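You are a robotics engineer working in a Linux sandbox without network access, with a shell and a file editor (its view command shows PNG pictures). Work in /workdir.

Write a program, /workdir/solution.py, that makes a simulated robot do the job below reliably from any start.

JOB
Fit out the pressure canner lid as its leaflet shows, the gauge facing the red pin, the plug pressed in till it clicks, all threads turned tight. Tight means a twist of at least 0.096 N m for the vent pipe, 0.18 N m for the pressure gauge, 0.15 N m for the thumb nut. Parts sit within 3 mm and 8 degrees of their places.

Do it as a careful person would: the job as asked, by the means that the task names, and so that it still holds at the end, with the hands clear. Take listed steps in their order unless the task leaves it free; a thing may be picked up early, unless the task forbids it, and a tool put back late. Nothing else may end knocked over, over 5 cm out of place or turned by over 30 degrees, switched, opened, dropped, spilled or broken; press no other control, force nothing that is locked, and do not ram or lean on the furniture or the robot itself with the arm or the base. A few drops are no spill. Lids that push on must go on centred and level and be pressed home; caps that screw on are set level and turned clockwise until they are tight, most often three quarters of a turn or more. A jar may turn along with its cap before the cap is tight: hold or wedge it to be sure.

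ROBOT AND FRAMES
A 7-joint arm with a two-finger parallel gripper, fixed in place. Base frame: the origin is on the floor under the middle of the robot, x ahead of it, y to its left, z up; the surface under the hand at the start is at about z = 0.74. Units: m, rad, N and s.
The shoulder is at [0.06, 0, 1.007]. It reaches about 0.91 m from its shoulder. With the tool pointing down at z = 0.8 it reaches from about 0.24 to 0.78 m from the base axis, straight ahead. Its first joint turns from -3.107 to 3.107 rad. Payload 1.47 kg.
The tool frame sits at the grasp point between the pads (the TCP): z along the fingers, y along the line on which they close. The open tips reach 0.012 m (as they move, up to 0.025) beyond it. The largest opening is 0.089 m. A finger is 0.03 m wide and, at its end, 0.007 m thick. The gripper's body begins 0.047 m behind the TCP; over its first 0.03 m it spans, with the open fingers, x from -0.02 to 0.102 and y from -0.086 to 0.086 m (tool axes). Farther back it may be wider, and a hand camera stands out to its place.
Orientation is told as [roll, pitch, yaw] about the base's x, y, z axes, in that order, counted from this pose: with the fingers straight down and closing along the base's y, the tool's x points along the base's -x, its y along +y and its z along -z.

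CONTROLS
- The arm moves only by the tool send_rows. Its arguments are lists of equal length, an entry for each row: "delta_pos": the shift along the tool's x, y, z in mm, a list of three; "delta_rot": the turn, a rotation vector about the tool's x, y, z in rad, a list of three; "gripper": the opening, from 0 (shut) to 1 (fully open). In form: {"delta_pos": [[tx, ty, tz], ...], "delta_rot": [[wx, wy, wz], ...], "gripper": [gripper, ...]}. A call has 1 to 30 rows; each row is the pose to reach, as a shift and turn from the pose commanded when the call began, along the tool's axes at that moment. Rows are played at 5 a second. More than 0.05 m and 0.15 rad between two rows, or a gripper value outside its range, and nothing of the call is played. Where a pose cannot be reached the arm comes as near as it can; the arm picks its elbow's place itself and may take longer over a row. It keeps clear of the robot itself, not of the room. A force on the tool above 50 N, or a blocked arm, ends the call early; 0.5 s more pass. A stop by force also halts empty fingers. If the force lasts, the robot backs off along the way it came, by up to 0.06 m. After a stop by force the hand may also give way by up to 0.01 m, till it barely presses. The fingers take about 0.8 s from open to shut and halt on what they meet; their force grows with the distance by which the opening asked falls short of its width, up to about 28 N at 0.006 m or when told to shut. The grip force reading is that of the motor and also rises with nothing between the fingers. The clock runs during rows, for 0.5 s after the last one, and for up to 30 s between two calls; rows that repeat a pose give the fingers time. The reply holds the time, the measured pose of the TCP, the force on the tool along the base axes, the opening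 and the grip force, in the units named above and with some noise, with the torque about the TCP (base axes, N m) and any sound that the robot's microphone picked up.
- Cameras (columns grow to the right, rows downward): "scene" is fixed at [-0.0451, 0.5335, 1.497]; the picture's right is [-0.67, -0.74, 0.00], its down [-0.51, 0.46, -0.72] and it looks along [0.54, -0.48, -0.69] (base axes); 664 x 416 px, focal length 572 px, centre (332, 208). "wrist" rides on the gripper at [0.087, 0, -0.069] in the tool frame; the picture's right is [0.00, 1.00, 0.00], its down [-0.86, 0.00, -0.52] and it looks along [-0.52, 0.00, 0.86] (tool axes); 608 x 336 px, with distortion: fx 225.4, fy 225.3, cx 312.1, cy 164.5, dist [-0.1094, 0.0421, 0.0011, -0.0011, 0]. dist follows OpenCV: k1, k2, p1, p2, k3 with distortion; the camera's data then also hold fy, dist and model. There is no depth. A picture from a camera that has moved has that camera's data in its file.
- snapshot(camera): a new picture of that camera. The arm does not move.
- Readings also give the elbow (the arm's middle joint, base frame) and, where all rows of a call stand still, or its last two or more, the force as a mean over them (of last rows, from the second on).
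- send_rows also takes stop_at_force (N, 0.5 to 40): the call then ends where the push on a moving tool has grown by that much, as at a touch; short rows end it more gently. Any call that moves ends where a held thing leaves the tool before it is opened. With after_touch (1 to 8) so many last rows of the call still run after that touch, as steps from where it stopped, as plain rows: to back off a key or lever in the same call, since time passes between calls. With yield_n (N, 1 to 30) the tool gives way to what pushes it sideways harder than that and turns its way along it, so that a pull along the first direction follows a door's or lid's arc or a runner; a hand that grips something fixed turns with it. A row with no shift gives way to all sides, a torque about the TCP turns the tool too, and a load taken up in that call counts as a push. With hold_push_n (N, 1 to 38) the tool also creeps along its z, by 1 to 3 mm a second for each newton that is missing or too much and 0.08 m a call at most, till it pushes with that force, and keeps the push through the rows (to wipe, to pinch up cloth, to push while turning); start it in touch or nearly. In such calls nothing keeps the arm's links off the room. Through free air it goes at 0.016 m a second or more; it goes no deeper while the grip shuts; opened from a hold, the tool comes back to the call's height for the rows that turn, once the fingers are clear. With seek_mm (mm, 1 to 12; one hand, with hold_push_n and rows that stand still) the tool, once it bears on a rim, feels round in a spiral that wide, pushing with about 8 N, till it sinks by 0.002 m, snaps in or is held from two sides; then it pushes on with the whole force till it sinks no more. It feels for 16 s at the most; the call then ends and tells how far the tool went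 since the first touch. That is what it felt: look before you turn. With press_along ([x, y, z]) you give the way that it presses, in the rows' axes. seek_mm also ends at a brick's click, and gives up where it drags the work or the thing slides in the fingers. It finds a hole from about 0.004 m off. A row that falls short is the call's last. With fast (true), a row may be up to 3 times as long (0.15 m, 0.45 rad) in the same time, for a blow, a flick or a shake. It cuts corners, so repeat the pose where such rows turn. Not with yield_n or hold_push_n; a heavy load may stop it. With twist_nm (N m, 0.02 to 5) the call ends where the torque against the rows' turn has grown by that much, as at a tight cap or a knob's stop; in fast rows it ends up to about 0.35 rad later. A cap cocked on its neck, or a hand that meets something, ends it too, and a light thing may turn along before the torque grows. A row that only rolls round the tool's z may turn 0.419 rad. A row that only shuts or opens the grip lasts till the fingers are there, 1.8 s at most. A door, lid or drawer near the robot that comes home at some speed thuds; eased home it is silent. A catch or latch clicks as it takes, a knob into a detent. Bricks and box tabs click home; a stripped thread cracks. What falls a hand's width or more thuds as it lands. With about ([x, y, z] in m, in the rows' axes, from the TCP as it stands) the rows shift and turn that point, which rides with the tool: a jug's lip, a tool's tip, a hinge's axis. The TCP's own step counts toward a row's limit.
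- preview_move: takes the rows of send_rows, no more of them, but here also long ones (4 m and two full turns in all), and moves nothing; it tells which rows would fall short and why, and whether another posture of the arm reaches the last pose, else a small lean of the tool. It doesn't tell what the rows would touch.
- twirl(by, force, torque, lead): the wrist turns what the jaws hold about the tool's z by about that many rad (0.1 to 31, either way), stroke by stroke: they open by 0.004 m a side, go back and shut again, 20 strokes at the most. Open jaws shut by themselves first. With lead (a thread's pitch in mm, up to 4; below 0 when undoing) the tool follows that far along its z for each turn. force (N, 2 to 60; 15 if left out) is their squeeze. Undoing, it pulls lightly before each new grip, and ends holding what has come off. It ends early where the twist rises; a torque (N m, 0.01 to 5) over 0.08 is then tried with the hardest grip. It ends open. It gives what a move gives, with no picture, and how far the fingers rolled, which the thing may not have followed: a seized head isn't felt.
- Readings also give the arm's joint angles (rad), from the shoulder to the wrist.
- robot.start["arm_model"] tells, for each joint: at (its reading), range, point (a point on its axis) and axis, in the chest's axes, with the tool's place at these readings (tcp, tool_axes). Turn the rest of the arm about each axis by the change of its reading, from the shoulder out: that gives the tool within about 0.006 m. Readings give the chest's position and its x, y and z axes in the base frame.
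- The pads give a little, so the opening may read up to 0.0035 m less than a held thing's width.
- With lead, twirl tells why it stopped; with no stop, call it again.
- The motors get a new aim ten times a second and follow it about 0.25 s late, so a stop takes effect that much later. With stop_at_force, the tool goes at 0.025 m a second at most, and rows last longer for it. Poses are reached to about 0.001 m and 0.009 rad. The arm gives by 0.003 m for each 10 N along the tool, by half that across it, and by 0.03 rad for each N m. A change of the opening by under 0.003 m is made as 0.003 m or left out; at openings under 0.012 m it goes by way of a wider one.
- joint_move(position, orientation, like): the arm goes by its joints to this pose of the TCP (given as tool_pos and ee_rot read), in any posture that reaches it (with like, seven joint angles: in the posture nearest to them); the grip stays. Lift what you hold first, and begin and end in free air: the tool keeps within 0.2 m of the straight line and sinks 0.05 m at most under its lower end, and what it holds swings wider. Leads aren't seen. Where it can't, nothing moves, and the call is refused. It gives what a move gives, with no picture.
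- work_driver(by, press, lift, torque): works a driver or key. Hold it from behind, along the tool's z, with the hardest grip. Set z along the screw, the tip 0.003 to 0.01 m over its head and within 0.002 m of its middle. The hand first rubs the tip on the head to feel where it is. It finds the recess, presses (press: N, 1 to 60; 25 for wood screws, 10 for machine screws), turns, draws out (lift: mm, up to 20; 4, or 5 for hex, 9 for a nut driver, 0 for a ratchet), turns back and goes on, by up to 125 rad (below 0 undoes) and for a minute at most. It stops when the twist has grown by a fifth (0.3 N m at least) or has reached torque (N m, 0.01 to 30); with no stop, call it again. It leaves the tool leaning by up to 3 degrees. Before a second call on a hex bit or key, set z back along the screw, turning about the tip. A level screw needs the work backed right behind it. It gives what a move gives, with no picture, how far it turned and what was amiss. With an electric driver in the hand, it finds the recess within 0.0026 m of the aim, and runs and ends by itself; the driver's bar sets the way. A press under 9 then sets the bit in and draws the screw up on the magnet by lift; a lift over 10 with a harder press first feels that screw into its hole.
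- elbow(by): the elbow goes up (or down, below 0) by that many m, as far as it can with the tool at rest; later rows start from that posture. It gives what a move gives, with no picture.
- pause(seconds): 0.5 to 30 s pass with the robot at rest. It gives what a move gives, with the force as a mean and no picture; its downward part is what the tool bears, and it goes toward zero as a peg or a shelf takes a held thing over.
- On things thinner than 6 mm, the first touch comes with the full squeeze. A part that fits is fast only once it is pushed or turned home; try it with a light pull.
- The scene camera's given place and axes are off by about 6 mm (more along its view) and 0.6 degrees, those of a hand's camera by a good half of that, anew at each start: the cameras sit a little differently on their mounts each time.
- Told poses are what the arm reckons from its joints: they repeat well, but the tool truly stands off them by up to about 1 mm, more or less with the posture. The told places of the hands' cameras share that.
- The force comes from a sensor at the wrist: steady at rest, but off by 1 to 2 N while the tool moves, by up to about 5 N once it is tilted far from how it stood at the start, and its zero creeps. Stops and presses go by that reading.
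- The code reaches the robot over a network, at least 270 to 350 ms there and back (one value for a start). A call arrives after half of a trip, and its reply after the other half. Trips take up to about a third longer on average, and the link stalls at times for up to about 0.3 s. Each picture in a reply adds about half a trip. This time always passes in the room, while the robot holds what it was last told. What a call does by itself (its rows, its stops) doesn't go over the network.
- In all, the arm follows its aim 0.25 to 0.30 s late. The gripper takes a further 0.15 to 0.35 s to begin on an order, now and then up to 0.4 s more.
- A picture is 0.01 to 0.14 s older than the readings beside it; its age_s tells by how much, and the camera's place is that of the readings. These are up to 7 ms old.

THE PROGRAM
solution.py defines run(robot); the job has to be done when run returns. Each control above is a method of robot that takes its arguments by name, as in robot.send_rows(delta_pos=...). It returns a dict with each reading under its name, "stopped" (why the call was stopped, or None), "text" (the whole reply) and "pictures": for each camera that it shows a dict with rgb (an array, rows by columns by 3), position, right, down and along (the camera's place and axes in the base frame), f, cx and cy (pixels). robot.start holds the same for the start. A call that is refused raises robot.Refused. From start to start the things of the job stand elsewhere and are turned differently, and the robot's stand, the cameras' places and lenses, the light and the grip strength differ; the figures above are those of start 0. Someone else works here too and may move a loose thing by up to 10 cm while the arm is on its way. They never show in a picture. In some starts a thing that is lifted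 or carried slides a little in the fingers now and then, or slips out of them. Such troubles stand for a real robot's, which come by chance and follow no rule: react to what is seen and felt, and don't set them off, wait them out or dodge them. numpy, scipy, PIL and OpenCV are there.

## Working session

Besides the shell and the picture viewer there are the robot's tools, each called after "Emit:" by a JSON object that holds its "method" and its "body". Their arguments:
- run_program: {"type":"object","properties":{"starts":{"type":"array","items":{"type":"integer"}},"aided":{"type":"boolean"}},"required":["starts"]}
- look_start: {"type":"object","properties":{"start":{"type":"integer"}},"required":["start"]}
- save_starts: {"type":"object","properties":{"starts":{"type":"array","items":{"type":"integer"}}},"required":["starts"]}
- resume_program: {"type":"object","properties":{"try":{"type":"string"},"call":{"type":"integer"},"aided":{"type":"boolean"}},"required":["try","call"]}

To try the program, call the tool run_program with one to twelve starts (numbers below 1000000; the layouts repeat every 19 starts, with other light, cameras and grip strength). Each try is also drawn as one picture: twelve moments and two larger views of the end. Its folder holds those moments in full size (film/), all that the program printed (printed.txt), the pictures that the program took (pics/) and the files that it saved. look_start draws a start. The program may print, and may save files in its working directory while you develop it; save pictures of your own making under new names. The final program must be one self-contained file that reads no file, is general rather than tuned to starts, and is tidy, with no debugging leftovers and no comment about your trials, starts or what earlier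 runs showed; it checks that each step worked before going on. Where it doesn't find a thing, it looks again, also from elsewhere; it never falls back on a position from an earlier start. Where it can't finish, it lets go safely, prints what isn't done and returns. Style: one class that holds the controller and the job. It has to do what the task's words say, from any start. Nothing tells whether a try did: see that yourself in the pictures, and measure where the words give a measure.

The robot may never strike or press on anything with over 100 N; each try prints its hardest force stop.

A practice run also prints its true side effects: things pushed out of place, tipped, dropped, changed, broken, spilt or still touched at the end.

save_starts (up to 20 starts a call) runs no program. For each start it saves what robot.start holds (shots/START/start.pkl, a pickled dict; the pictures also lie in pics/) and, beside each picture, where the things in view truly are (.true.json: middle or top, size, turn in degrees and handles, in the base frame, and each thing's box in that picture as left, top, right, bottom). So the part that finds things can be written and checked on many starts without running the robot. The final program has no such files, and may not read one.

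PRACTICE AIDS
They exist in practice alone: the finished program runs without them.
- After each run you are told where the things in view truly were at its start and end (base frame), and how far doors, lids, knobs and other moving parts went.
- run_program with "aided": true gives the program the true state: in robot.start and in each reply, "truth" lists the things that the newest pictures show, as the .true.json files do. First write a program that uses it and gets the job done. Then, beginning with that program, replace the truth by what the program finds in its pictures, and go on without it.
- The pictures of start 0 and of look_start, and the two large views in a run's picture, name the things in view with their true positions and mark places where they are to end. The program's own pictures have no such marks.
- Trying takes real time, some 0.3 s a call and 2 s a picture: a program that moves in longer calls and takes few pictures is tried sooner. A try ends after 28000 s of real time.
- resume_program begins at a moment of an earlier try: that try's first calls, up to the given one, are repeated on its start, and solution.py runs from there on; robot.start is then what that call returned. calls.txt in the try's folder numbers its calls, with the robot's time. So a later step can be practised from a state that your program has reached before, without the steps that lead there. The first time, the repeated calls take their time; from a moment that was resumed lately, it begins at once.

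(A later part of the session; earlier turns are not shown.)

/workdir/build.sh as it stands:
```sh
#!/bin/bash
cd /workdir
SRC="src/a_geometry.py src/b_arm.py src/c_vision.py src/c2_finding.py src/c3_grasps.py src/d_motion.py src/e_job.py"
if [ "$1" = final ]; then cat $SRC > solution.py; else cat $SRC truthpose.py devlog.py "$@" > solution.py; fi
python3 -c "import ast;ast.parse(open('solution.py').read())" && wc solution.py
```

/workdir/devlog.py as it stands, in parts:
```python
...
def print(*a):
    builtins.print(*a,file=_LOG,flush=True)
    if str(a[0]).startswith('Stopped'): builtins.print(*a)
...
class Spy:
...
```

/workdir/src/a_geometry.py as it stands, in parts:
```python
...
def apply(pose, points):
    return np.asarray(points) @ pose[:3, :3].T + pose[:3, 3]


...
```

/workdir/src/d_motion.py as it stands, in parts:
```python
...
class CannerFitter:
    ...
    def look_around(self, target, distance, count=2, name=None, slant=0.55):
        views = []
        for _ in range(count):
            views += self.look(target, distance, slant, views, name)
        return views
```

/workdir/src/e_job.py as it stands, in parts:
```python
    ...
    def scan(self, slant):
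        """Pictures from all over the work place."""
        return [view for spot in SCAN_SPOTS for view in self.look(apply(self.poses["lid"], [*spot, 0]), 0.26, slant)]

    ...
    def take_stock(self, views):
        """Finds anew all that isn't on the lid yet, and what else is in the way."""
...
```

View /workdir/runs/052_start165/film.png

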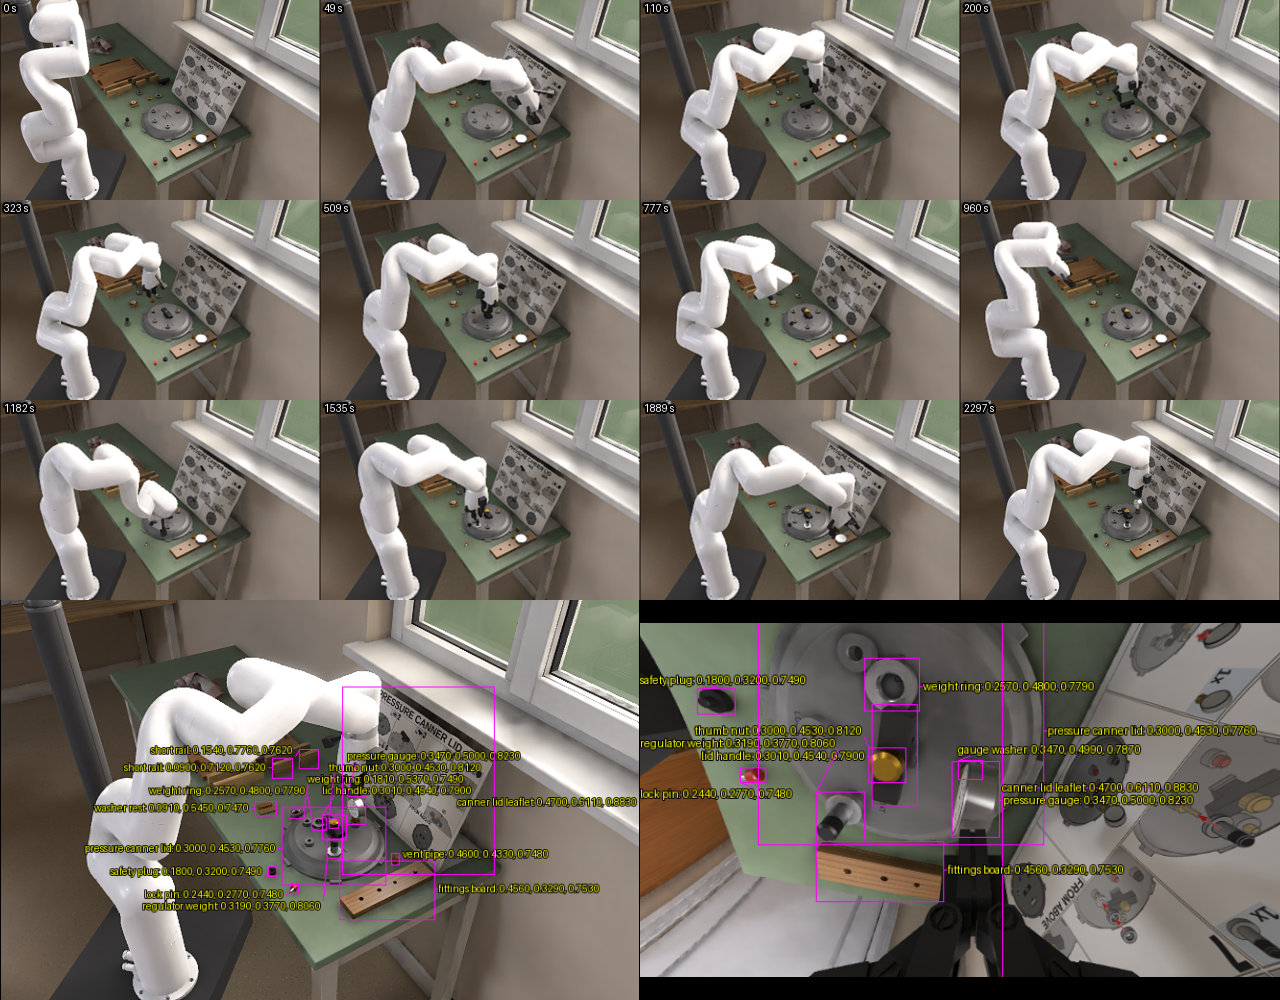

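```bash
cd /workdir; cat devlog.py | head -80; cat tmp/drop.py; sed -n 260,370p src/e_job.py
```

```text
import pickle, time, builtins
_LOG=open('log.txt','a')
def print(*a):
    builtins.print(*a,file=_LOG,flush=True)
    if str(a[0]).startswith('Stopped'): builtins.print(*a)
def _fmt(a): return ' '.join('%.1f'%x for x in np.ravel(a))
class Spy:
    def __init__(s,r): s.r=r; s.start=r.start; s.Refused=r.Refused; s.calls=0; s.last=None
    def __getattr__(s,k):
        f=getattr(s.r,k)
        def g(**kw):
            s.calls+=1
            try: x=f(**kw)
            except s.Refused as e: print(f'   [{s.calls}] REFUSED',k,str(e)[:150]); raise
            s.last=x
            if x.get('stopped') and 'stop_at_force' not in kw or x.get('heard') or k=='twirl' or 'hold_push_n' in kw:
                print(f'   [{s.calls}] t={x["time"]:.0f}',k,'z %.1f'%(x['tool_pos'][2]*1000-740),'w %.1f'%(x['grip_width']*1000),'F',_fmt(x['wrist_force']),'M',x['moment'],'|',(x.get('stopped') or '')[:60],'|',x.get('heard') or '',x.get('fingers rolled') or '')
            return x
        return g
class Dev(CannerFitter):
    n=0; tag=''; T={}; bias=np.zeros(3)
    def log(s,*a): print(f'[{s.robot.calls} t={s.reading["time"]:.0f} p{s.n}]',*a)
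    def picture(s):
        if s.n>400 or s.tag.startswith('sight') and getattr(s,'lost',0)>4: raise SystemError('too many pictures')
        v=super().picture(); r=s.robot.last; s.T={}
        for t in r.get('truth',[]):
            if t['name'] in NAMES: s.T.setdefault(NAMES[t['name']],[]).append(true_pose(t))
        pickle.dump(dict(pic=dict(r['pictures']['wrist']),truth=r.get('truth',[]),tool=s.tool,width=s.reading['grip_width'],joints=s.joints,poses=dict(s.poses),mount=s.mount,tint=s.tint,table=s.table,held=s.held and (s.held.name,s.held.pose),call=s.robot.calls,done=list(s.done),clutter=s.clutter),open(f'v_{s.n:03d}_{s.tag}.pkl','wb')); s.n+=1
        s.known=getattr(s,'known',{}); s.known.update(s.T)
        return v
    def err(s,name,pose=None,T=None):
        k=kind_of(name); pose=s.poses.get(name) if pose is None else pose; T=T or s.T
        if pose is None: return 'UNKNOWN'
        q=inverse(s.poses['lid'])@pose; out='at '+_fmt(apply(q,MIDDLES[k])/MM)+' tilt %.0f'%np.degrees(np.arccos(np.clip(pose[2,2],-1,1)))
        if k not in T: return out
        r=min(T[k],key=lambda r:np.linalg.norm(r[:3,3]-pose[:3,3])); e=(apply(pose,MIDDLES[k])-apply(r,MIDDLES[k]))/MM; a=abs(np.degrees(np.arccos(np.clip(pose[2,2],-1,1))-np.arccos(np.clip(r[2,2],-1,1))))
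        return out+f' err {_fmt(e)} {a:.0f}deg'+(' ******' if np.linalg.norm(e)>3.5 or a>10 and k not in('ring','washer') else '')
    def survey(s):
        s.tag='survey'; t0=time.time(); super().survey()
        s.log('survey %.0fs'%(time.time()-t0),'mount',_fmt(s.mount[:3,3]/MM),'clutter',len(s.clutter))
        for n in ['lid','leaflet']+FINDING_ORDER:
            e=s.err(n,T=s.known)
            if '**' in e or 'UNK' in e: print('    ',n,e)
    def take_stock(s,views):
        super().take_stock(views)
        if s.done:
            s.log('STOCK clutter',len(s.clutter))
            for n in FINDING_ORDER:
                if n not in s.done: print('    ',n,s.err(n,T=s.known))
    def search(s,name,views,middle,radius,*a):
        r=super().search(name,views,middle,radius,*a); s.lost=0 if r else getattr(s,'lost',0)+1; s.log('search',name,radius,len(views),'match %.2f'%LAST['locate'],s.err(name) if r else 'NOT FOUND'); return r
    def plan(s,name,pose,targets):
        t0=time.time(); p=super().plan(name,pose,targets)
        if not p: return p
        tl=lambda T:np.degrees(np.arctan2(T[2,0],-T[2,2]))
        s.log('plan',name,'%.0f>%.0f'%tuple(np.degrees(np.arccos(np.clip([pose[2,2],targets[0][2,2]],-1,1)))),'%.1fs'%(time.time()-t0),p and f'cost {p.cost:.2f} way {p.grasp.way} at {_fmt(apply(inverse(p.grasp.tool),p.grasp.centre)/MM-[0,0,tip_depth(p.grasp.width)/MM])} pick {tl(p.pick.tool):.0f} c{p.pick.cost:.2f} place {tl(p.place.tool):.0f} c{p.place.cost:.2f} q {_fmt(p.place.joints)}'); return p
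    def pick(s,name,plan,*a):
        s.tag='pick_'+name.replace(' ','_'); super().pick(name,plan,*a); s.log('picked',name,'width %.1f'%(s.held.width/MM),'match %.2f'%LAST['fit'])
    def check_hold(s,view):
        b=s.held.pose; super().check_hold(view); k=kind_of(s.held.name)
        s.log('hold',s.held.name,'shift',_fmt((apply(s.held.pose,MIDDLES[k])-apply(b,MIDDLES[k]))/MM),s.err(s.held.name,s.tool@s.held.pose))
    def aim(s,part):
        c=s.robot.calls; super().aim(part); s.aimed='aim %d: %.2f'%(s.robot.calls-c-1,np.linalg.norm((s.tool@s.held.pose-part)[:2,3])/MM)
    def engages(s):
        c=s.robot.calls; r=super().engages(); s.log('   engages',r,s.robot.calls-c-1,'F',_fmt(s.reading['wrist_force'])); return r
    def probe(s,name):
        s.tag='probe'; super().probe(name); s.log('probe',name,'%.1f'%((s.on_seat(name,s.poses[name]).height-SEATS[name].home)/MM) if name in s.poses else 'ABSENT')
    def wind_gauge(s,*a):
        s.tag='wind_gauge'; r=super().wind_gauge(*a); s.log('wound',a,r,'yaw %.1f'%np.degrees(s.on_seat('gauge',s.poses['gauge']).yaw)); return r
    def draw_tight(s,t):
        y=bearing(s.tool[:3,0]); c=s.robot.calls; r=super().draw_tight(t); s.log('draw_tight',r,s.robot.calls-c,'steps %.1f deg'%np.degrees(wrap(y-bearing(s.tool[:3,0]))),'M',s.reading['moment'][2]); return r
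    def plan_drag(s,name):
        t0=time.time(); st,m=super().plan_drag(name); s.log('DRAG',name,s.err(name),'move',_fmt(s.poses['lid'][:3,:3].T@m/MM),'tilt %.0f'%np.degrees(np.arccos(-st.tool[2,2])),'%.0fs'%(time.time()-t0)); return st,m
    def install(s,name):
        super().install(name); s.log('DONE',name,s.err(name) if kind_of(name) not in ('ring','washer') else '','yaw %.1f'%np.degrees(s.on_seat(name,s.poses[name]).yaw),name=='gauge' and 'true yaw %.0f'%np.degrees(bearing((inverse(s.known['lid'][0])@s.known['gauge'][0])[:3,0])) or '' if s.T else '')
    def follow_lid(s,views):
        b=s.poses['lid']; super().follow_lid(views); m=LAST['fit']; d=inverse(b)@s.poses['lid']
        if np.linalg.norm(d[:3,3])>0.7*MM or m<0.3 or abs(bearing(d[:3,0]))>0.01: s.log('   lid',len(views),'match %.2f'%m,_fmt(d[:3,3]/MM),'%.2f'%np.degrees(bearing(d[:3,0])))

class Drop(Dev):
    spoiled=()
    def insert(s,name,stance):
        if name in s.spoiled: return super().insert(name,stance)
        s.spoiled+=(name,); rng=np.random.default_rng(int(s.reading['time']*10))
        part=(s.tool@s.held.pose)[:3,3]; seat=s.seat_pose(name,0)[:3,3]; share=rng.uniform(0.3,0.9)
        for up in (0.01,0.03,0.05,0.07):
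            goal=shift(*share*(seat-part)[:2],up)@s.tool; q=solve(s.arm,goal,s.joints,spare=0)
            if q is not None and s.path_is_clear(q,q,s.obstacles(),8*MM) and s.travel(goal,q): break
        held,s.held=s.held,None; pose=s.tool@held.pose; s.grip(held.grasp.opening); s.lose(name,pose)
        raise Setback('DROPPED '+name+' at '+_fmt((inverse(s.poses['lid'])@pose)[:3,3]/MM))
def run(robot):
    try: Drop(Spy(robot)).run()
    except SystemError as e: print('Stopped',e)

    def check_hold(self, view):
        """Measures how the part sits in the fingers; it may have slid down them, as they stand now or as they took it."""
        held, options = self.held, []
        ways = {tuple(np.round(-tool[2, :3] * [1, 0, 1], 1)) for tool in (self.tool, held.origin.tool)}
        for slide in [np.zeros(3), *(np.array(way) * length * MM for way in ways for length in (1.5, 3, 4.5, 6))]:
            pose, match = fit([view], kind_of(held.name), self.tool @ shift(*slide) @ held.pose, FREE, (2, 2), (0.15 * MM, 0.005))
            options.append((match if slide.any() else max(1.9 * match, 0.22), pose))
        held.pose = inverse(self.tool) @ max(options, key=lambda option: option[0])[1]

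    def engages(self):
        """Turns the held part a little clockwise; tells whether its thread then withstands a light pull."""
        axis = (self.tool @ self.held.pose)[:3, 3]
        self.glide(shift(*axis) @ turn(z=-0.1) @ shift(*-axis) @ self.tool, turn_step=0.03, rest=3)
        before = self.reading["wrist_force"][2]
        for _ in range(3):
            self.glide(shift(z=1.5 * MM) @ self.tool, rest=3)
            if self.reading["wrist_force"][2] < before - 2.5:
                return True
        return False

    def feel_in(self, name, yaw):
        """Taps round the seat with the held part until it is in; tells whether it is.

        A thread draws its part in from some way off. Other parts are in where they sink deep enough, or deeper than beside it.
        """
        seat, heights = SEATS[name], []
        taps = 2.5 * TAPS[:7] if seat.lead else TAPS
        for tap in range(len(taps) + 4):
            again = heights and not seat.lead and np.ptp(heights) > MM and tap % 2 == 0
            if not again and len(heights) == len(taps):
                break
            self.aim(shift(*taps[np.argmin(heights) if again else len(heights)]) @ self.seat_pose(name, seat.entry + 5 * MM, yaw))
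            above = self.tool
            for _ in range(2 if seat.lead else 1):
                self.lower(shift(z=seat.home - seat.entry - 8 * MM) @ above, step=MM)
            height = self.on_seat(name, self.tool @ self.held.pose).height
            if self.engages() if seat.lead else height < max([seat.caught + MM, *heights]) - MM:
                if name == "plug":
                    self.press_home(PUSHES if self.tool[2, 2] < -0.9 else PUSHES[:1])
                if name != "plug" or self.clicked or self.on_seat(name, self.tool @ self.held.pose).height < seat.home + 4.5 * MM:
                    return True
            if again:
                heights[np.argmin(heights)] = max(heights)
            else:
                heights.append(height)
            self.rise(above[2, 3] - self.tool[2, 3])
        return False

    def insert(self, name, stance):
        """Lines the held part up with its seat and lowers it in."""
        seat = SEATS[name]
        self.go_above(stance, seat.entry + 0.014 - seat.lowest)
        for _ in range(2):
            view = self.picture()
            self.check_hold(view)
            self.follow_lid([view])
            own_yaw = self.on_seat(name, self.tool @ self.held.pose).yaw
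            if self.feel_in(name, min(seat.yaws or [own_yaw], key=lambda yaw: abs(wrap(yaw - own_yaw)))):
                return
            self.rise(0.009)
        raise Setback(f"the {name} doesn't go into its place")

    def plan_parking(self, name, pose, limit=np.inf, barred=(), tilts=None):
        """The best way to take a part at a pose and set it down on the table, if that costs less than the limit.

        A lying part is laid across the arm's reach, since the hand can lean both ways there.
        """
        kind, spots, best = kind_of(name), self.parking_spots(name, pose[:3, 3]), None
        for tilt, side, drop in itertools.product(tilts or PARKING[kind], (1, -1), (0, 3.5)):
            penalty = PARKING[kind][tilt] + 0.4 * drop
            if penalty >= limit or tilt == 0 and (side < 0 or drop):
                continue
            attitude = turn(y=np.radians(side * tilt))
            yaws = np.radians([90, -90, 70, -70, 110, -110]) if tilt > 50 else YAWS[::2]
            targets = [laid(kind, attitude, spot + drop * MM * UP, bearing(spot) + yaw) for spot in spots for yaw in yaws]
            targets = [target for target in targets if not any(alike(target, other, 0.025, 0.75, [2]) for other in barred)]
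            plan = targets and self.plan(name, pose, targets)
            if plan and plan.cost + penalty < limit:
                best, limit = plan, plan.cost + penalty
        return best

    def plan_onward(self, name, pose):
        """The best way to take a part to its seat; but a lying gauge is first stood up, so that its face can be seen."""
        if name == "gauge" and pose[2, 2] < 0.9:
            return self.plan_parking(name, pose, tilts=[0])
        seat = SEATS[name]
        return self.plan(name, pose, [self.seat_pose(name, seat.lowest, yaw) for yaw in seat.yaws or YAWS])

    def plan_move(self, name):
        """The next move of a part: onward, or to a place on the table that it goes on from far more easily."""
        self.stances = self.stance_finder(name)
        direct, detours = self.plan_onward(name, self.poses[name]), []
        while len(detours) < 5:
            barred = self.parked + [detour.end for detour in detours]
            detour = self.plan_parking(name, self.poses[name], direct.cost - 4.5 if direct else np.inf, barred)
            if not detour:
                break
            onward = self.plan_onward(name, detour.end)
            if onward and (not direct or onward.cost < direct.cost - 1.5):
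                return detour
            detours.append(detour)
        return direct or next(iter(detours), None)

    def drags(self, name):
        """Stances with the shut fingertips on top of a part, each with a clear shift: the best way into the open comes first."""
        own, others, points = apply(self.poses[name], SKINS[kind_of(name)]), self.things(name), self.obstacles(name)
        foot, top = np.array([*own.mean(0)[:2], own[:, 2].min()]), own[own[:, 2] > own[:, 2].max() - MM].mean(0)
        raised = cKDTree(points[points[:, 2] > foot[2] + 3 * MM, :2])
        moves = [length * turn(z=yaw)[:3, 0] for length in (0.015, 0.03, 0.045) for yaw in YAWS]
        moves = [move for move in moves if gap_to((foot + 1.2 * move - 3 * MM * UP)[None], others) < 0
```

```bash
cd /workdir && grep -n "^SEATS" -A14 src/*.py | cut -c1-200; cat > tmp/stock.py <<'EOF'

class Stock(Dev):
    def install(s,name):
        if name in ('nut','vent pipe','washer'):
            s.tag='stock'; s.take_stock(s.scan(0.2)+s.look_around(apply(s.poses['lid'],[0,0,0.04]),0.22))
        super().install(name)
def run(robot):
    try: Stock(Spy(robot)).run()
    except SystemError as e: print('Stopped',e)
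EOF
./build.sh tmp/stock.py
```

```text
src/c3_grasps.py:33:SEATS = {
src/c3_grasps.py-34-    "handle": seat((0, 0), 72, 69, 34, 34, yaws=[0, np.pi]),
src/c3_grasps.py-35-    "nut": seat((0, 0), 72, 72, 72, 66, lead=1.25, tight=0.15),
src/c3_grasps.py-36-    "plug": seat(PLUG_AT, 46, 45.2, 37, 37),
src/c3_grasps.py-37-    "pin": seat(LOCK_AT, 46, 44, 42.5, 35),
src/c3_grasps.py-38-    "vent pipe": seat(VENT_AT, 46, 44, 44, 40, lead=1.0, tight=0.096),
src/c3_grasps.py-39-    "regulator": seat(VENT_AT, 82, 78, 60, 60),
src/c3_grasps.py-40-    "first ring": seat(VENT_AT, 100, 96, 66.2, 66.2),
src/c3_grasps.py-41-    "second ring": seat(VENT_AT, 100, 96, 75.2, 75.2),
src/c3_grasps.py-42-    "washer": seat(GAUGE_AT, 55, 52.5, 48, 46),
src/c3_grasps.py-43-    "gauge": seat(GAUGE_AT, 55, 53, 53, 49, lead=1.25, tight=0.18, yaws=[np.pi + 0.08]),
src/c3_grasps.py-44-}
src/c3_grasps.py-45-
src/c3_grasps.py-46-
src/c3_grasps.py-47-@functools.cache
  1818  11709 100453 solution.py
```

Emit:
{"method": "run_program", "body": {"starts": [165,169], "aided": true}}

```text
start 165: the program ran to its end; ended at 1693 s after 711 calls; force stops 0; side effects: none; picture: runs/053_start165/film.png
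truly, at the start (base frame, m): lid handle middle [0.213, 0.771, 0.756], turned -140.0 degrees; lock pin middle [0.311, 0.178, 0.751], turned -149.0 degrees; regulator weight middle [0.114, 0.391, 0.76], turned 42.0 degrees; weight ring middle [0.211, 0.646, 0.744], turned -26.0 degrees; weight ring middle [0.098, 0.649, 0.744], turned -82.0 degrees; gauge washer middle [0.097, 0.545, 0.756], turned -50.0 degrees; thumb nut middle [0.169, 0.61, 0.746], turned -51.0 degrees; safety plug middle [0.348, 0.209, 0.749], turned 75.0 degrees; vent pipe middle [0.548, 0.346, 0.75], turned 15.0 degrees; pressure gauge middle [0.477, 0.348, 0.768], turned 76.0 degrees; long rail middle [-0.007, 0.615, 0.762], turned -45.0 degrees; long rail middle [-0.039, 0.647, 0.762], turned -45.0 degrees; washer rest middle [0.097, 0.545, 0.747], turned -50.0 degrees
truly, at the end (base frame, m): lid handle middle [0.3, 0.452, 0.79], turned 136.0 degrees; lock pin middle [0.251, 0.403, 0.786], turned -150.0 degrees; regulator weight middle [0.32, 0.378, 0.82], turned -3.0 degrees; weight ring middle [0.32, 0.379, 0.82], turned -24.0 degrees; weight ring middle [0.321, 0.378, 0.811], turned -66.0 degrees; gauge washer middle [0.348, 0.498, 0.787], turned -113.0 degrees; thumb nut middle [0.301, 0.452, 0.812], turned 104.0 degrees; safety plug middle [0.227, 0.472, 0.787], turned 88.0 degrees; pressure gauge middle [0.348, 0.498, 0.823], turned -46.0 degrees; canner lid leaflet middle [0.47, 0.611, 0.883], turned -46.0 degrees; pressure canner lid middle [0.301, 0.452, 0.776], turned -46.0 degrees; fittings board middle [0.456, 0.329, 0.753], turned -45.0 degrees; washer rest middle [0.097, 0.545, 0.747], turned -50.0 degrees; short rail middle [0.09, 0.712, 0.762], turned -45.0 degrees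; short rail middle [0.154, 0.776, 0.762], turned -45.0 degrees; long rail middle [-0.007, 0.615, 0.762], turned -45.0 degrees

start 169: the program ran to its end; ended at 1857 s after 791 calls; force stops 0; side effects: none; picture: runs/053_start169/film.png
truly, at the start (base frame, m): lid handle middle [0.644, 0.233, 0.756], turned -137.0 degrees; lock pin middle [0.461, -0.192, 0.751], turned -76.0 degrees; regulator weight middle [0.48, 0.225, 0.76], turned 116.0 degrees; weight ring middle [0.302, 0.004, 0.744], turned -39.0 degrees; weight ring middle [0.513, 0.137, 0.744], turned -116.0 degrees; gauge washer middle [0.435, 0.144, 0.756], turned -78.0 degrees; thumb nut middle [0.338, 0.133, 0.746], turned 177.0 degrees; safety plug middle [0.312, -0.139, 0.749], turned -1.0 degrees; vent pipe middle [0.487, -0.294, 0.75], turned -115.0 degrees; pressure gauge middle [0.358, -0.282, 0.75], turned 42.0 degrees; fittings board middle [0.505, -0.24, 0.753], turned -90.0 degrees; pressure canner lid middle [0.485, -0.04, 0.776], turned -90.0 degrees; canner lid leaflet middle [0.724, -0.04, 0.883], turned -90.0 degrees
truly, at the end (base frame, m): lid handle middle [0.483, -0.039, 0.79], turned 88.0 degrees; lock pin middle [0.413, -0.04, 0.786], turned -76.0 degrees; regulator weight middle [0.445, -0.105, 0.82], turned 115.0 degrees; weight ring middle [0.445, -0.104, 0.82], turned -43.0 degrees; weight ring middle [0.446, -0.105, 0.811], turned -117.0 degrees; thumb nut middle [0.483, -0.039, 0.812], turned -29.0 degrees; safety plug middle [0.445, 0.027, 0.787], turned 14.0 degrees; vent pipe middle [0.446, -0.105, 0.801], turned -160.0 degrees; pressure gauge middle [0.549, -0.038, 0.823], turned -89.0 degrees; canner lid leaflet middle [0.724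, -0.04, 0.883], turned -90.0 degrees; pressure canner lid middle [0.483, -0.039, 0.776], turned -89.0 degrees; fittings board middle [0.505, -0.24, 0.753], turned -90.0 degrees; washer rest middle [0.435, 0.144, 0.747], turned -78.0 degrees; short rail middle [0.517, 0.29, 0.762], turned -90.0 degrees; short rail middle [0.608, 0.29, 0.762], turned -90.0 degrees; long rail middle [0.38, 0.29, 0.762], turned -90.0 degrees
```

```bash
cd /workdir; for s in 165 169; do echo == $s; grep -A12 STOCK runs/053_start$s/log.txt | grep -E "STOCK|^     " | cut -c1-140; grep -E "Trying|Stopped|DONE" runs/053_start$s/log.txt | cut -c1-160; done
```

```text
== 165
[104 t=174 p29] STOCK clutter 7366
     board at 20.2 -199.6 13.6 tilt 0 err -0.2 -1.8 0.3 0deg
     rest at -81.6 206.6 8.1 tilt 0 err 0.2 -1.5 0.8 0deg
     gauge at 48.8 -200.8 29.1 tilt 90 err -0.1 -1.5 1.3 0deg
     regulator at -178.0 85.4 20.3 tilt 0 err 0.4 -1.4 0.5 0deg
     vent pipe at 97.5 -252.3 10.6 tilt 90 err -0.2 -1.8 0.8 0deg
     nut at 15.5 202.0 6.6 tilt 0 err 0.3 -1.4 0.2 0deg
     first ring at 70.5 197.9 4.3 tilt 0 err 0.2 -1.4 0.0 0deg
     second ring at -7.5 278.9 4.3 tilt 0 err 0.7 -2.0 0.0 0deg
     washer at -81.9 206.5 17.1 tilt 0 err 0.1 -1.8 1.3 0deg
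     pin at -188.7 -204.2 11.1 tilt 0 err -0.1 -1.4 0.2 0deg
     plug at -140.8 -207.6 9.5 tilt 0 err -0.7 -1.0 0.2 0deg
[264 t=625 p61] STOCK clutter 9753
     board at 20.1 -198.8 13.8 tilt 0 err 0.0 -1.6 0.0 0deg
     rest at -79.0 208.1 8.5 tilt 0 err 0.2 -1.7 0.7 0deg
     gauge at 48.5 -200.1 29.5 tilt 90 err 0.0 -1.3 1.1 0deg
     regulator at -176.5 87.6 20.4 tilt 0 err 0.3 -1.7 0.1 0deg
     vent pipe at 96.8 -252.2 11.1 tilt 90 err 0.1 -1.8 0.8 0deg
     first ring at -4.2 280.1 4.8 tilt 0 err 0.8 -1.8 0.0 0deg
     second ring at 73.1 198.4 4.8 tilt 0 err 0.2 -1.4 0.0 0deg
     washer at -79.2 208.0 17.5 tilt 0 err 0.2 -1.8 1.2 0deg
[450 t=1097 p96] STOCK clutter 6980
     board at 20.5 -197.7 13.8 tilt 0 err -0.2 -1.6 0.4 0deg
     rest at -80.0 208.8 7.9 tilt 0 err 0.1 -1.6 0.5 0deg
     gauge at 49.2 -199.0 29.4 tilt 90 err -0.0 -1.3 1.5 0deg
     washer at -80.2 208.7 16.9 tilt 0 err 0.0 -1.8 1.0 0deg
[576 t=1333 p119] STOCK clutter 7418
     board at 20.5 -197.6 13.6 tilt 0 err -0.2 -1.9 0.1 0deg
     rest at -80.1 209.1 7.8 tilt 0 err 0.0 -1.6 0.4 0deg
     gauge at -150.2 -134.0 11.1 tilt 90 err 0.1 -1.7 1.1 0deg
[74 t=131 p19] DONE handle at -0.3 -0.0 50.5 tilt 0 err 0.5 -1.8 0.7 0deg yaw -178.5 
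[159 t=437 p37] DONE nut at 0.3 -0.0 73.4 tilt 0 err 0.1 -1.5 1.1 0deg yaw -19.9 
[200 t=518 p44] DONE plug at -38.1 66.0 46.4 tilt 0 err 0.3 -1.9 -0.6 0deg yaw 0.1 
[234 t=582 p51] DONE pin at -69.9 1.1 46.2 tilt 0 err -0.3 -1.9 -0.1 0deg yaw -14.5 
[319 t=850 p69] DONE vent pipe at -37.6 -66.1 60.4 tilt 0 err -0.0 -1.3 -0.5 0deg yaw 125.4 
[357 t=923 p76] DONE regulator at -37.7 -66.5 79.6 tilt 0 err 0.2 -1.6 -0.3 0deg yaw -13.7 
[388 t=990 p81] DONE first ring  yaw 119.3 
[419 t=1053 p86] DONE second ring  yaw 30.5 
[480 t=1158 p101] DONE washer  yaw -59.2 
Trying again: the way is blocked.
Trying again: the way is blocked.
[710 t=1691 p136] DONE gauge at 66.0 -0.0 82.8 tilt 0 err -0.2 -1.5 0.3 0deg yaw 178.5 true yaw 180
== 169
[103 t=176 p29] STOCK clutter 10506
     board at 20.0 -200.5 13.4 tilt 0 err -0.0 -0.1 0.0 0deg
     rest at -49.6 184.0 7.7 tilt 0 err 0.1 0.3 0.4 0deg
     gauge at -127.5 -241.8 11.0 tilt 90 err -0.5 0.4 1.1 0deg
     regulator at -5.2 265.3 19.8 tilt 0 err -0.5 0.7 0.0 0deg
     vent pipe at 1.9 -254.4 10.6 tilt 90 err -0.2 0.1 0.8 0deg
     nut at -147.6 173.6 6.4 tilt 0 err -0.9 0.9 0.0 0deg
     first ring at -182.9 44.0 4.3 tilt 0 err -0.1 0.2 0.0 0deg
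     second ring at 27.6 177.2 4.3 tilt 0 err -0.7 0.6 0.0 0deg
     washer at -49.7 184.2 16.7 tilt 0 err 0.0 0.5 0.9 0deg
     pin at -24.4 -152.1 10.8 tilt 0 err -0.4 0.3 0.0 0deg
     plug at -173.6 -99.1 9.3 tilt 0 err -0.6 0.1 0.0 0deg
[276 t=655 p64] STOCK clutter 6455
     board at 20.5 -199.3 14.1 tilt 0 err -0.2 0.4 0.7 0deg
     rest at -46.2 185.2 7.5 tilt 0 err -0.1 0.3 0.0 0deg
     gauge at -127.0 -239.8 11.1 tilt 90 err -0.3 0.7 1.1 0deg
     regulator at -1.1 266.2 20.0 tilt 0 err -0.6 0.7 0.0 0deg
     vent pipe at 2.0 -253.4 10.7 tilt 90 err -0.4 0.3 0.8 0deg
     first ring at 30.9 177.5 4.5 tilt 0 err -0.9 0.3 0.0 0deg
     second ring at -180.6 46.0 4.5 tilt 0 err -0.3 0.1 0.0 0deg
     washer at -46.0 185.1 16.5 tilt 0 err 0.1 0.3 0.5 0deg
[492 t=1178 p103] STOCK clutter 6392
     board at 19.2 -201.7 14.1 tilt 0 err -0.2 0.2 0.3 0deg
     rest at -45.7 183.4 8.0 tilt 0 err -0.1 0.4 0.2 0deg
     gauge at -128.6 -241.3 11.4 tilt 90 err -0.5 0.6 1.1 0deg
     washer at -45.5 183.3 17.0 tilt 0 err 0.1 0.3 0.7 0deg
[666 t=1522 p140] STOCK clutter 6378
     board at 20.0 -201.1 14.0 tilt 0 err -0.5 0.4 0.2 0deg
     rest at -47.8 183.5 7.8 tilt 0 err -0.1 0.6 0.0 0deg
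     gauge at -153.2 -207.5 35.4 tilt 0 err -0.7 1.1 0.6 0deg
[73 t=134 p19] DONE handle at -0.2 -0.3 50.4 tilt 0 err -0.3 0.1 0.5 0deg yaw -2.8 
[169 t=462 p40] DONE nut at -0.3 -0.5 73.0 tilt 0 err -0.1 0.4 0.9 0deg yaw 82.6 
[208 t=540 p47] DONE plug at -38.1 66.2 46.7 tilt 0 err 0.3 0.4 -0.2 0deg yaw -14.4 
[246 t=612 p54] DONE pin at -70.2 -0.6 46.0 tilt 0 err -0.6 0.3 0.0 0deg yaw -90.7 
[368 t=954 p76] DONE vent pipe at -38.2 -66.6 61.2 tilt 0 err -0.8 0.2 -0.5 0deg yaw 89.9 
[402 t=1018 p83] DONE regulator at -37.9 -67.3 80.6 tilt 0 err -0.7 0.2 0.3 0deg yaw 73.7 
[429 t=1074 p88] DONE first ring  yaw 89.8 
[461 t=1135 p93] DONE second ring  yaw 29.9 
[528 t=1252 p109] DONE washer  yaw 0.3 
Trying again: the gauge slipped out of the fingers.
Trying again: the gauge slipped out of the fingers.
[790 t=1854 p153] DONE gauge at 66.0 0.0 84.8 tilt 0 err -0.7 -0.3 1.4 0deg yaw 179.8 true yaw -180
```

```bash
cd /workdir; sed -n '/DONE washer/,$p' runs/053_start165/log.txt | cut -c1-200; echo; sed -n '/DONE washer/,$p' runs/053_start169/log.txt | cut -c1-200; cat src/d_motion.py
```

```text
[480 t=1158 p101] DONE washer  yaw -59.2 
[490 t=1176 p104] search gauge 0.06 3 match 0.41 at 49.4 -198.8 29.4 tilt 90 err 0.0 -1.4 1.5 0deg
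[490 t=1176 p104] plan gauge 90>0 1.8s cost 3.31 way (2, 160) at 4.0 0.0 -3.0 pick -20 c0.74 place 70 c0.00 q 1.9 0.8 -0.0 1.8 -0.9 1.6 2.7
[498 t=1200 p105] picked gauge width 52.0 match 0.47
   [500] REFUSED joint_move it found no way there; nothing moved
   [502] REFUSED joint_move it found no way there; nothing moved
   [504] REFUSED joint_move it found no way there; nothing moved
   [506] REFUSED joint_move it found no way there; nothing moved
Trying again: the way is blocked.
[511 t=1221 p105]    lowered: part at -150.7 -100.3 12.1 F 0.1 -0.4 0.4 
[523 t=1242 p108] search gauge 0.06 3 match 0.41 at -150.6 -133.5 11.0 tilt 90 err -0.6 -1.7 1.1 0deg
[523 t=1242 p108] plan gauge 90>0 1.4s cost 2.57 way (2, 160) at 4.0 0.0 -3.0 pick -20 c0.01 place 70 c0.00 q 2.0 0.8 -0.0 1.7 -0.9 1.6 2.7
[529 t=1261 p109]    lowered short by 0.8
[531 t=1265 p109] picked gauge width 52.0 match 0.55
   [533] REFUSED joint_move it found no way there; nothing moved
   [535] REFUSED joint_move it found no way there; nothing moved
   [537] REFUSED joint_move it found no way there; nothing moved
Trying again: the way is blocked.
[542 t=1282 p109]    lowered: part at -133.6 -104.7 11.5 F -0.1 -0.9 0.2 
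[576 t=1333 p119] STOCK clutter 7418
     board at 20.5 -197.6 13.6 tilt 0 err -0.2 -1.9 0.1 0deg
     rest at -80.1 209.1 7.8 tilt 0 err 0.0 -1.6 0.4 0deg
     gauge at -150.2 -134.0 11.1 tilt 90 err 0.1 -1.7 1.1 0deg
[585 t=1352 p122] search gauge 0.06 3 match 0.45 at -150.1 -134.2 11.1 tilt 90 err 0.3 -1.8 1.1 0deg
[585 t=1352 p122] plan gauge 90>0 1.4s cost 2.52 way (2, 150) at 8.0 0.0 -4.5 pick -30 c0.00 place 60 c0.00 q 1.8 0.9 0.0 1.5 -0.5 1.7 2.7
[593 t=1375 p123] picked gauge width 52.0 match 0.47
[598 t=1387 p123]    lowered: part at -149.7 120.0 2.8 F 0.6 -1.2 0.9 
[611 t=1409 p126] search gauge 0.06 3 match 0.27 at -151.7 117.6 34.4 tilt 0 err 0.1 -1.9 0.0 0deg
   print 0.0558
[617 t=1426 p128] plan gauge 0>0 0.3s cost 0.13 way (0, 0) at 0.0 0.0 -6.0 pick 0 c0.00 place 0 c0.00 q 1.0 0.5 0.0 1.7 0.0 0.9 1.8
[625 t=1442 p129] picked gauge width 20.0 match 0.23
[629 t=1447 p130] hold gauge shift 0.0 0.0 0.0 at 65.8 1.1 102.8 tilt 0 err 0.3 0.5 -1.1 0deg
[633 t=1456 p130]    lowered: part at 66.9 1.0 52.3 F 0.5 -4.2 0.3 aim 2: 0.14
[634 t=1458 p130]    lowered: part at 66.8 1.0 52.3 F 0.0 -3.5 1.4 
[636 t=1462 p130]    engages True 1 F 1.4 -3.1 -2.9
[642 t=1473 p131]    lid 1 match 0.60 -0.7 0.2 0.0 -0.86
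   [683] t=1647 send_rows z 111.2 w 20.0 F -1.1 -3.4 0.5 M [0.0, 0.09, 0.11] | stopped in row 26: the torque grew by the amount asked; the  |  
[688 t=1653 p131] draw_tight True 5 steps 4.0 deg M 0.51
[690 t=1657 p131] wound (25.132741228718345, 0.27) True yaw 178.5
[697 t=1667 p133]    lid 2 match 0.55 -1.1 -1.1 0.4 0.01
   print 0.0600
[709 t=1689 p136]    lowered short by 3.3
[710 t=1691 p136] probe gauge -0.7
[710 t=1691 p136] DONE gauge at 66.0 -0.0 82.8 tilt 0 err -0.2 -1.5 0.3 0deg yaw 178.5 true yaw 180

[528 t=1252 p109] DONE washer  yaw 0.3 
[538 t=1268 p112] search gauge 0.06 3 match 0.40 at -127.0 -242.1 11.4 tilt 90 err -0.3 0.6 1.1 0deg
[538 t=1268 p112] plan gauge 90>90 1.8s cost 1.19 way (5, -180) at -8.0 0.0 -6.0 pick 0 c0.06 place 0 c0.00 q -0.8 0.1 -0.0 2.6 0.0 0.4 2.0
[538 t=1268 p112] plan gauge 90>0 1.6s cost 2.58 way (7, 60) at -8.0 0.0 -4.5 pick 60 c0.01 place -30 c0.00 q -0.5 -0.1 0.0 2.8 -1.2 0.5 -0.9
[546 t=1293 p113] picked gauge width 52.0 match 0.61
[550 t=1302 p113]    lowered: part at -140.0 -177.4 11.8 F -0.5 0.6 0.4 
[562 t=1321 p116] search gauge 0.06 3 match 0.42 at -149.9 -209.6 11.4 tilt 90 err -0.4 0.1 1.1 0deg
[562 t=1321 p116] plan gauge 90>0 1.5s cost 2.59 way (7, 60) at -8.0 0.0 -4.5 pick 60 c0.01 place -30 c0.00 q -0.5 -0.1 0.0 2.8 -1.2 0.5 -0.9
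   [571] t=1344 send_rows z 57.3 w 40.0 F 0.0 0.5 0.2 M [0.0, 0.0, -0.02] | stopped in row 4: the held thing left the tool; the commande |  
Trying again: the gauge slipped out of the fingers.
[583 t=1364 p120] search gauge 0.16 3 match 0.35 at -151.3 -205.8 11.4 tilt 90 err -0.8 -0.2 1.1 0deg
[592 t=1382 p123] search gauge 0.06 3 match 0.43 at -151.3 -205.9 11.4 tilt 90 err -0.8 -0.3 1.1 0deg
[592 t=1382 p123] plan gauge 90>0 1.4s cost 2.69 way (7, 50) at -8.0 0.0 -4.5 pick 50 c0.07 place -40 c0.02 q -0.4 0.0 0.0 2.7 -1.4 0.7 -0.7
[601 t=1404 p124] picked gauge width 52.0 match 0.45
[606 t=1416 p124]    lowered: part at -149.8 -209.9 0.8 F 0.1 0.8 0.3 
[619 t=1440 p127] search gauge 0.06 3 match 0.32 at -152.1 -209.2 34.8 tilt 0 err -0.6 0.5 0.0 0deg
   print 0.0575
[625 t=1455 p129] plan gauge 0>0 0.3s cost 0.22 way (0, 0) at 0.0 0.0 -6.0 pick 0 c0.00 place 0 c0.00 q -0.1 0.2 0.0 2.1 -0.0 0.8 1.4
   [633] t=1472 send_rows z 99.7 w 0.0 F -0.1 0.2 0.2 M [0.02, -0.02, -0.01] | stopped in row 4: the held thing left the tool; the commande |  
Trying again: the gauge slipped out of the fingers.
[666 t=1522 p140] STOCK clutter 6378
     board at 20.0 -201.1 14.0 tilt 0 err -0.5 0.4 0.2 0deg
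     rest at -47.8 183.5 7.8 tilt 0 err -0.1 0.6 0.0 0deg
     gauge at -153.2 -207.5 35.4 tilt 0 err -0.7 1.1 0.6 0deg
[675 t=1541 p143] search gauge 0.06 3 match 0.30 at -153.0 -208.0 34.8 tilt 0 err -0.5 0.7 0.0 0deg
   print 0.0583
[681 t=1557 p145] plan gauge 0>0 0.3s cost 0.23 way (0, 0) at 0.0 0.0 -6.0 pick 0 c0.00 place 0 c0.00 q -0.1 0.2 0.0 2.1 -0.0 0.8 1.4
[687 t=1569 p146]    lowered short by 0.7
[689 t=1573 p146] picked gauge width 20.0 match 0.35
[693 t=1579 p147] hold gauge shift 0.0 -0.1 0.0 at 65.2 -0.4 102.9 tilt 0 err 0.8 0.3 0.6 0deg
[700 t=1595 p147]    lowered: part at 67.5 0.3 55.5 F -0.5 0.1 -0.4 aim 5: 0.84
[701 t=1597 p147]    lowered: part at 66.8 0.4 53.9 F 0.3 0.1 0.7 
[705 t=1604 p147]    engages False 3 F -0.2 0.1 -0.6
[713 t=1620 p147]    lowered: part at 67.5 -0.2 53.8 F -0.3 0.4 0.3 aim 5: 0.47
[714 t=1622 p147]    lowered: part at 67.5 -0.2 53.8 F -0.3 0.5 0.5 
[716 t=1626 p147]    engages True 1 F -1.7 2.5 -3.7
   [763] t=1811 send_rows z 111.7 w 20.0 F -1.8 -0.3 1.3 M [0.2, 0.03, -0.1] | stopped in row 26: the torque grew by the amount asked; the  |  
[768 t=1816 p148] draw_tight True 5 steps 4.0 deg M 0.46
[770 t=1820 p148] wound (25.132741228718345, 0.27) True yaw 179.9
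[777 t=1830 p150]    lid 2 match 0.46 -1.2 0.5 -0.2 0.08
   print 0.0447
[789 t=1853 p153]    lowered short by 5.3
[790 t=1854 p153] probe gauge 1.3
[790 t=1854 p153] DONE gauge at 66.0 0.0 84.8 tilt 0 err -0.7 -0.3 1.4 0deg yaw 179.8 true yaw -180


class Setback(Exception):
    """A step didn't work; it may be tried again."""


class CannerFitter:
    """Moves the robot, keeps track of where things are, and does the job step by step."""

    def __init__(self, robot):
        self.robot = robot
        self.reading = robot.start
        self.arm = read_arm(robot.start)
        self.opening = FULL_OPENING
        self.tint = None
        self.mount = np.eye(4)
        self.poses = {}
        self.traces = {}
        self.table = None
        self.clutter = np.zeros((0, 3))
        self.held = None
        self.clicked = False
        self.doubted = np.eye(4)
        self.failed = []
        self.parked = []
        self.stances = None
        self.done = []

    # ------------------------------------------------------------ moving

    @property
    def tool(self):
        pose = shift(*self.reading["tool_pos"])
        pose[:3, :3] = Rotation.from_euler("xyz", self.reading["ee_rot"]).as_matrix() * [-1, 1, -1]
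        return pose

    @property
    def joints(self):
        return np.array(self.reading["joint angles"])

    def note(self, reading):
        """Keeps a reading, and notices a click, or that the fingers have lost what they held."""
        self.reading = reading
        self.clicked = self.clicked or any(sound in str(reading.get("heard")) for sound in ("snap", "click"))
        if self.held and (reading["grip_width"] < self.held.width - 2.5 * MM or "left the tool" in (reading["stopped"] or "")):
            name, pose, self.held = self.held.name, self.tool @ self.held.pose, None
            place = self.on_seat(name, pose)
            self.lose(name, pose)
            if place.off < 0.012:
                self.poses[name] = self.seat_pose(name, SEATS[name].entry, place.yaw)
            raise Setback(f"the {name} slipped out of the fingers")

    def lose(self, name, pose):
        """Forgets where a part is, but for the place near which it is to be sought."""
        self.poses.pop(name, None)
        self.traces[name] = np.array([*apply(pose, MIDDLES[kind_of(name)])[:2], TABLE_TOP + 0.025])

    def follow(self, poses, **guards):
        """Moves the tool through these poses, a row for each; tells whether it went all the way."""
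        moves = [inverse(self.tool) @ pose for pose in poses]
        self.note(self.robot.send_rows(delta_pos=[(move[:3, 3] / MM).tolist() for move in moves],
                                       delta_rot=[rotation_vector(move).tolist() for move in moves],
                                       gripper=[self.opening / FULL_OPENING] * len(moves), **guards))
        return not self.reading["stopped"] and np.linalg.norm((self.tool - poses[-1])[:3, 3]) < 6 * MM

    def glide(self, goal, step=0.02, turn_step=0.1, rest=0, **guards):
        """Moves the tool along a straight line, and rests there for some rows; tells whether it went all the way."""
        start, move = self.tool, inverse(self.tool) @ goal
        offset, spin = move[:3, 3], rotation_vector(move)
        rows = int(np.clip(np.ceil(max(np.linalg.norm(offset) / step, np.linalg.norm(spin) / turn_step)), 1, 30 - rest))
        shares = np.minimum(np.arange(1, rows + rest + 1) / rows, 1)
        return self.follow([start @ shift(*share * offset) @ turn(*share * spin) for share in shares], **guards)

    def aim(self, part):
        """Brings the held part finely to a pose. The joints stick over short steps, so each try comes round in a loop."""
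        side = unit(np.cross(UP, part[:3, 3]))
        self.glide(part @ inverse(self.held.pose), step=0.005)
        for attempt in range(5):
            miss = (self.tool @ self.held.pose - part)[:3, 3]
            if attempt and np.linalg.norm(miss[:2]) < 0.3 * MM:
                return
            goal = shift(*0.2 * miss) @ part @ inverse(self.held.pose)
            self.follow([shift(*(aside * side + above * UP) * MM) @ goal for aside, above in AIMING_LOOP])

    def rise(self, height):
        self.glide(shift(z=height) @ self.tool, step=0.008)

    def grip(self, opening):
        if abs(opening - self.opening) > MM:
            self.opening = min(opening, FULL_OPENING)
            self.glide(self.tool, rest=2)
        return self.reading["grip_width"]

    def things(self, *except_for):
        return {name: pose for name, pose in self.poses.items() if name not in except_for}

    def obstacles(self, *except_for):
        points = [apply(pose, SKINS[kind_of(name)]) for name, pose in self.things(*except_for).items()]
        return np.vstack([self.clutter, apply(self.poses["leaflet"], WALL), *points])

    def arm_is_clear(self, joints, points):
        places = chain(self.arm, joints)[1]
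        balls = places[5] + np.linspace(0, 1, 6)[:, None] * (places[3] - places[5])
        points = points[points[:, 2] > balls[:, 2].min() - 0.075]
        return balls[:, 2].min() > TABLE_TOP + 0.075 and not (np.linalg.norm(points[:, None] - balls, axis=2) < 0.075).any()

    def path_is_clear(self, start, end, points, margin):
        width = self.reading["grip_width"]
        bodies = [(np.eye(4), hand_boxes(width, width))]
        if self.held:
            load = SKINS[kind_of(self.held.name)]
            bodies.append((self.held.pose, np.array([[load.min(0), load.max(0)]])))
        for joints in np.linspace(start, end, int(np.abs(end - start).max() / 0.05) + 3)[1:]:
            tool = chain(self.arm, joints)[0]
            gap = min(clearance(tool @ pose, boxes, points) for pose, boxes in bodies)
            if gap < margin or not self.arm_is_clear(joints, points):
                return False
        return True

    def swing(self, goal, joints):
        """Moves by the joints to a pose, in halves where the robot won't do it in one go."""
        angles = Rotation.from_matrix(goal[:3, :3] * [-1, 1, -1]).as_euler("xyz")
        try:
            self.note(self.robot.joint_move(position=goal[:3, 3].tolist(), orientation=angles.tolist(), like=joints.tolist()))
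        except self.robot.Refused:
            halfway = (self.joints + joints) / 2
            return (np.abs(joints - halfway).max() > 0.2
                    and self.swing(chain(self.arm, halfway)[0], halfway) and self.swing(goal, joints))
        return not self.reading["stopped"]

    def way_out(self, pose, joints, points):
        """For a pose beside the leaflet, one in front of it that a clear straight line leads to; else the pose itself."""
        lid = self.poses["lid"]
        along, across, _ = apply(inverse(lid), pose[:3, 3])
        ways = itertools.product((6 * MM, 0.1 * MM), (0, 0.04), (0.06, 0.02, 0.1)) if along > 0.06 else ()
        for margin, aside, rise in ways:
            move, steps = lid[:3, :3] @ [-along, aside * np.sign(across), rise], [joints]
            for share in np.linspace(0, 1, 7)[1:]:
                steps.append(solve(self.arm, shift(*share * move) @ pose, steps[-1], spare=0))
                if steps[-1] is None or not self.path_is_clear(*steps[-2:], points, margin):
                    break
            else:
                return shift(*move) @ pose, steps[-1]
        return pose, joints

    def arch(self, start, end, points):
        """The lowest clear way up, over and down between two poses with their postures: its two top corners, or None."""
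        for rise in (0, 0.02, 0.04, 0.06, 0.09, 0.14, 0.2, 0.28):
            height = min(start[0][2, 3], end[0][2, 3]) + rise
            up, over = aloft(self.arm, *start, height), aloft(self.arm, *end, height)
            if (self.path_is_clear(up[1], over[1], points, 10 * MM)
                    and (np.allclose(up[0][:2], start[0][:2]) or self.path_is_clear(start[1], up[1], points, 0.1 * MM))
                    and (over[0] is end[0] or self.path_is_clear(over[1], end[1], points, 0.1 * MM))):
                return up, over
        return None

    def travel(self, goal, joints):
        """Goes to a pose by a clear way, if need be round the front of the leaflet; tells whether it got there."""
        points, here = self.obstacles(), self.tool
        start, end = (here, self.joints), (goal, joints)
        corners = self.arch(start, end, points)
        if not corners:
            start, end = self.way_out(*start, points), self.way_out(*end, points)
            corners = self.arch(start, end, points)
        if not corners:
            return False
        for pose in (start[0], corners[0][0]):
            if pose is not here and not self.glide(pose) and self.reading["stopped"]:
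                return False
            here = pose
        return self.swing(*corners[1]) and (end[0] is goal or self.glide(end[0])) and self.glide(goal, rest=1)

    # ------------------------------------------------------------ looking

    def picture(self):
        picture = self.robot.snapshot(camera="wrist")["pictures"]["wrist"]
        if self.tint is None:
            self.tint = colour_cast(picture["rgb"])
        return read_view(picture, self.tint, self.mount, finger_solids(self.tool, self.reading["grip_width"]))

    def look(self, target, distance, slant, others=(), name=None, side=np.zeros(3)):
        """Takes a picture of the target, so far off the vertical: from the given side, or from one new to the other views."""
        points, boxes = self.obstacles(), hand_boxes(FULL_OPENING, FULL_OPENING)
        sight = apply(self.poses[name], SKINS[kind_of(name)][::25]) if name else target[None] + 0.02 * UP
        options = []
        for azimuth, tilt, farther in itertools.product(YAWS[::2], np.radians([-15, 0, 15, 31, 48, 65]), (0, 0.05)):
            pose = tool_pose(target, azimuth, tilt) @ shift(*-(CAMERA_AT + (distance + farther) * CAMERA_AIM))
            ray = unit(apply(pose, CAMERA_AT) - target)
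            likeness = max((ray @ unit(view.camera[:3, 3] - target) for view in others), default=0)
            cost = 8 * max(likeness - 0.7, 0) + 1.5 * abs(np.arccos(ray[2]) - slant) - 4 * ray @ side
            options.append((cost + 0.3 * abs(tilt) + 15 * farther, pose))
        reachable = []
        for cost, pose in sorted(options, key=lambda option: option[0]):
            if len(reachable) > 8:
                break
            if clearance(pose, boxes, points) > 12 * MM:
                cost += 2 * hidden(apply(pose, CAMERA_AT), sight, self.things(name)).mean()
                reachable += [(cost + 0.15 * np.abs(joints - self.joints).max(), pose, joints)
                              for joints in postures(self.arm, pose)]
        for _, pose, joints in sorted(reachable, key=lambda option: option[0]):
            if self.travel(pose, joints):
                self.grip(FULL_OPENING)
                return [self.picture()]
        return []

    def look_around(self, target, distance, count=2, name=None, slant=0.55):
        views = []
        for _ in range(count):
            views += self.look(target, distance, slant, views, name)
        return views
```

```bash
cd /workdir && ./build.sh final && cp solution.py tmp/final_054.py && rm -rf tmp/src_054 && cp -r src tmp/src_054 && python3 -m pyflakes solution.py; grep -n "print(" solution.py; grep -n -i -E "truth|open\(|pickle|start [0-9]|trial" solution.py; awk 'length>135' solution.py | wc -l
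```

```text
 1682 11135 91091 solution.py
1666:                print(f"Trying again: {setback}.")
1677:            print(f"Stopped, as {setback}. Not done: {', '.join(name for name in SEATS if name not in self.done)}.")
0
python3.13: No module named pyflakes
```

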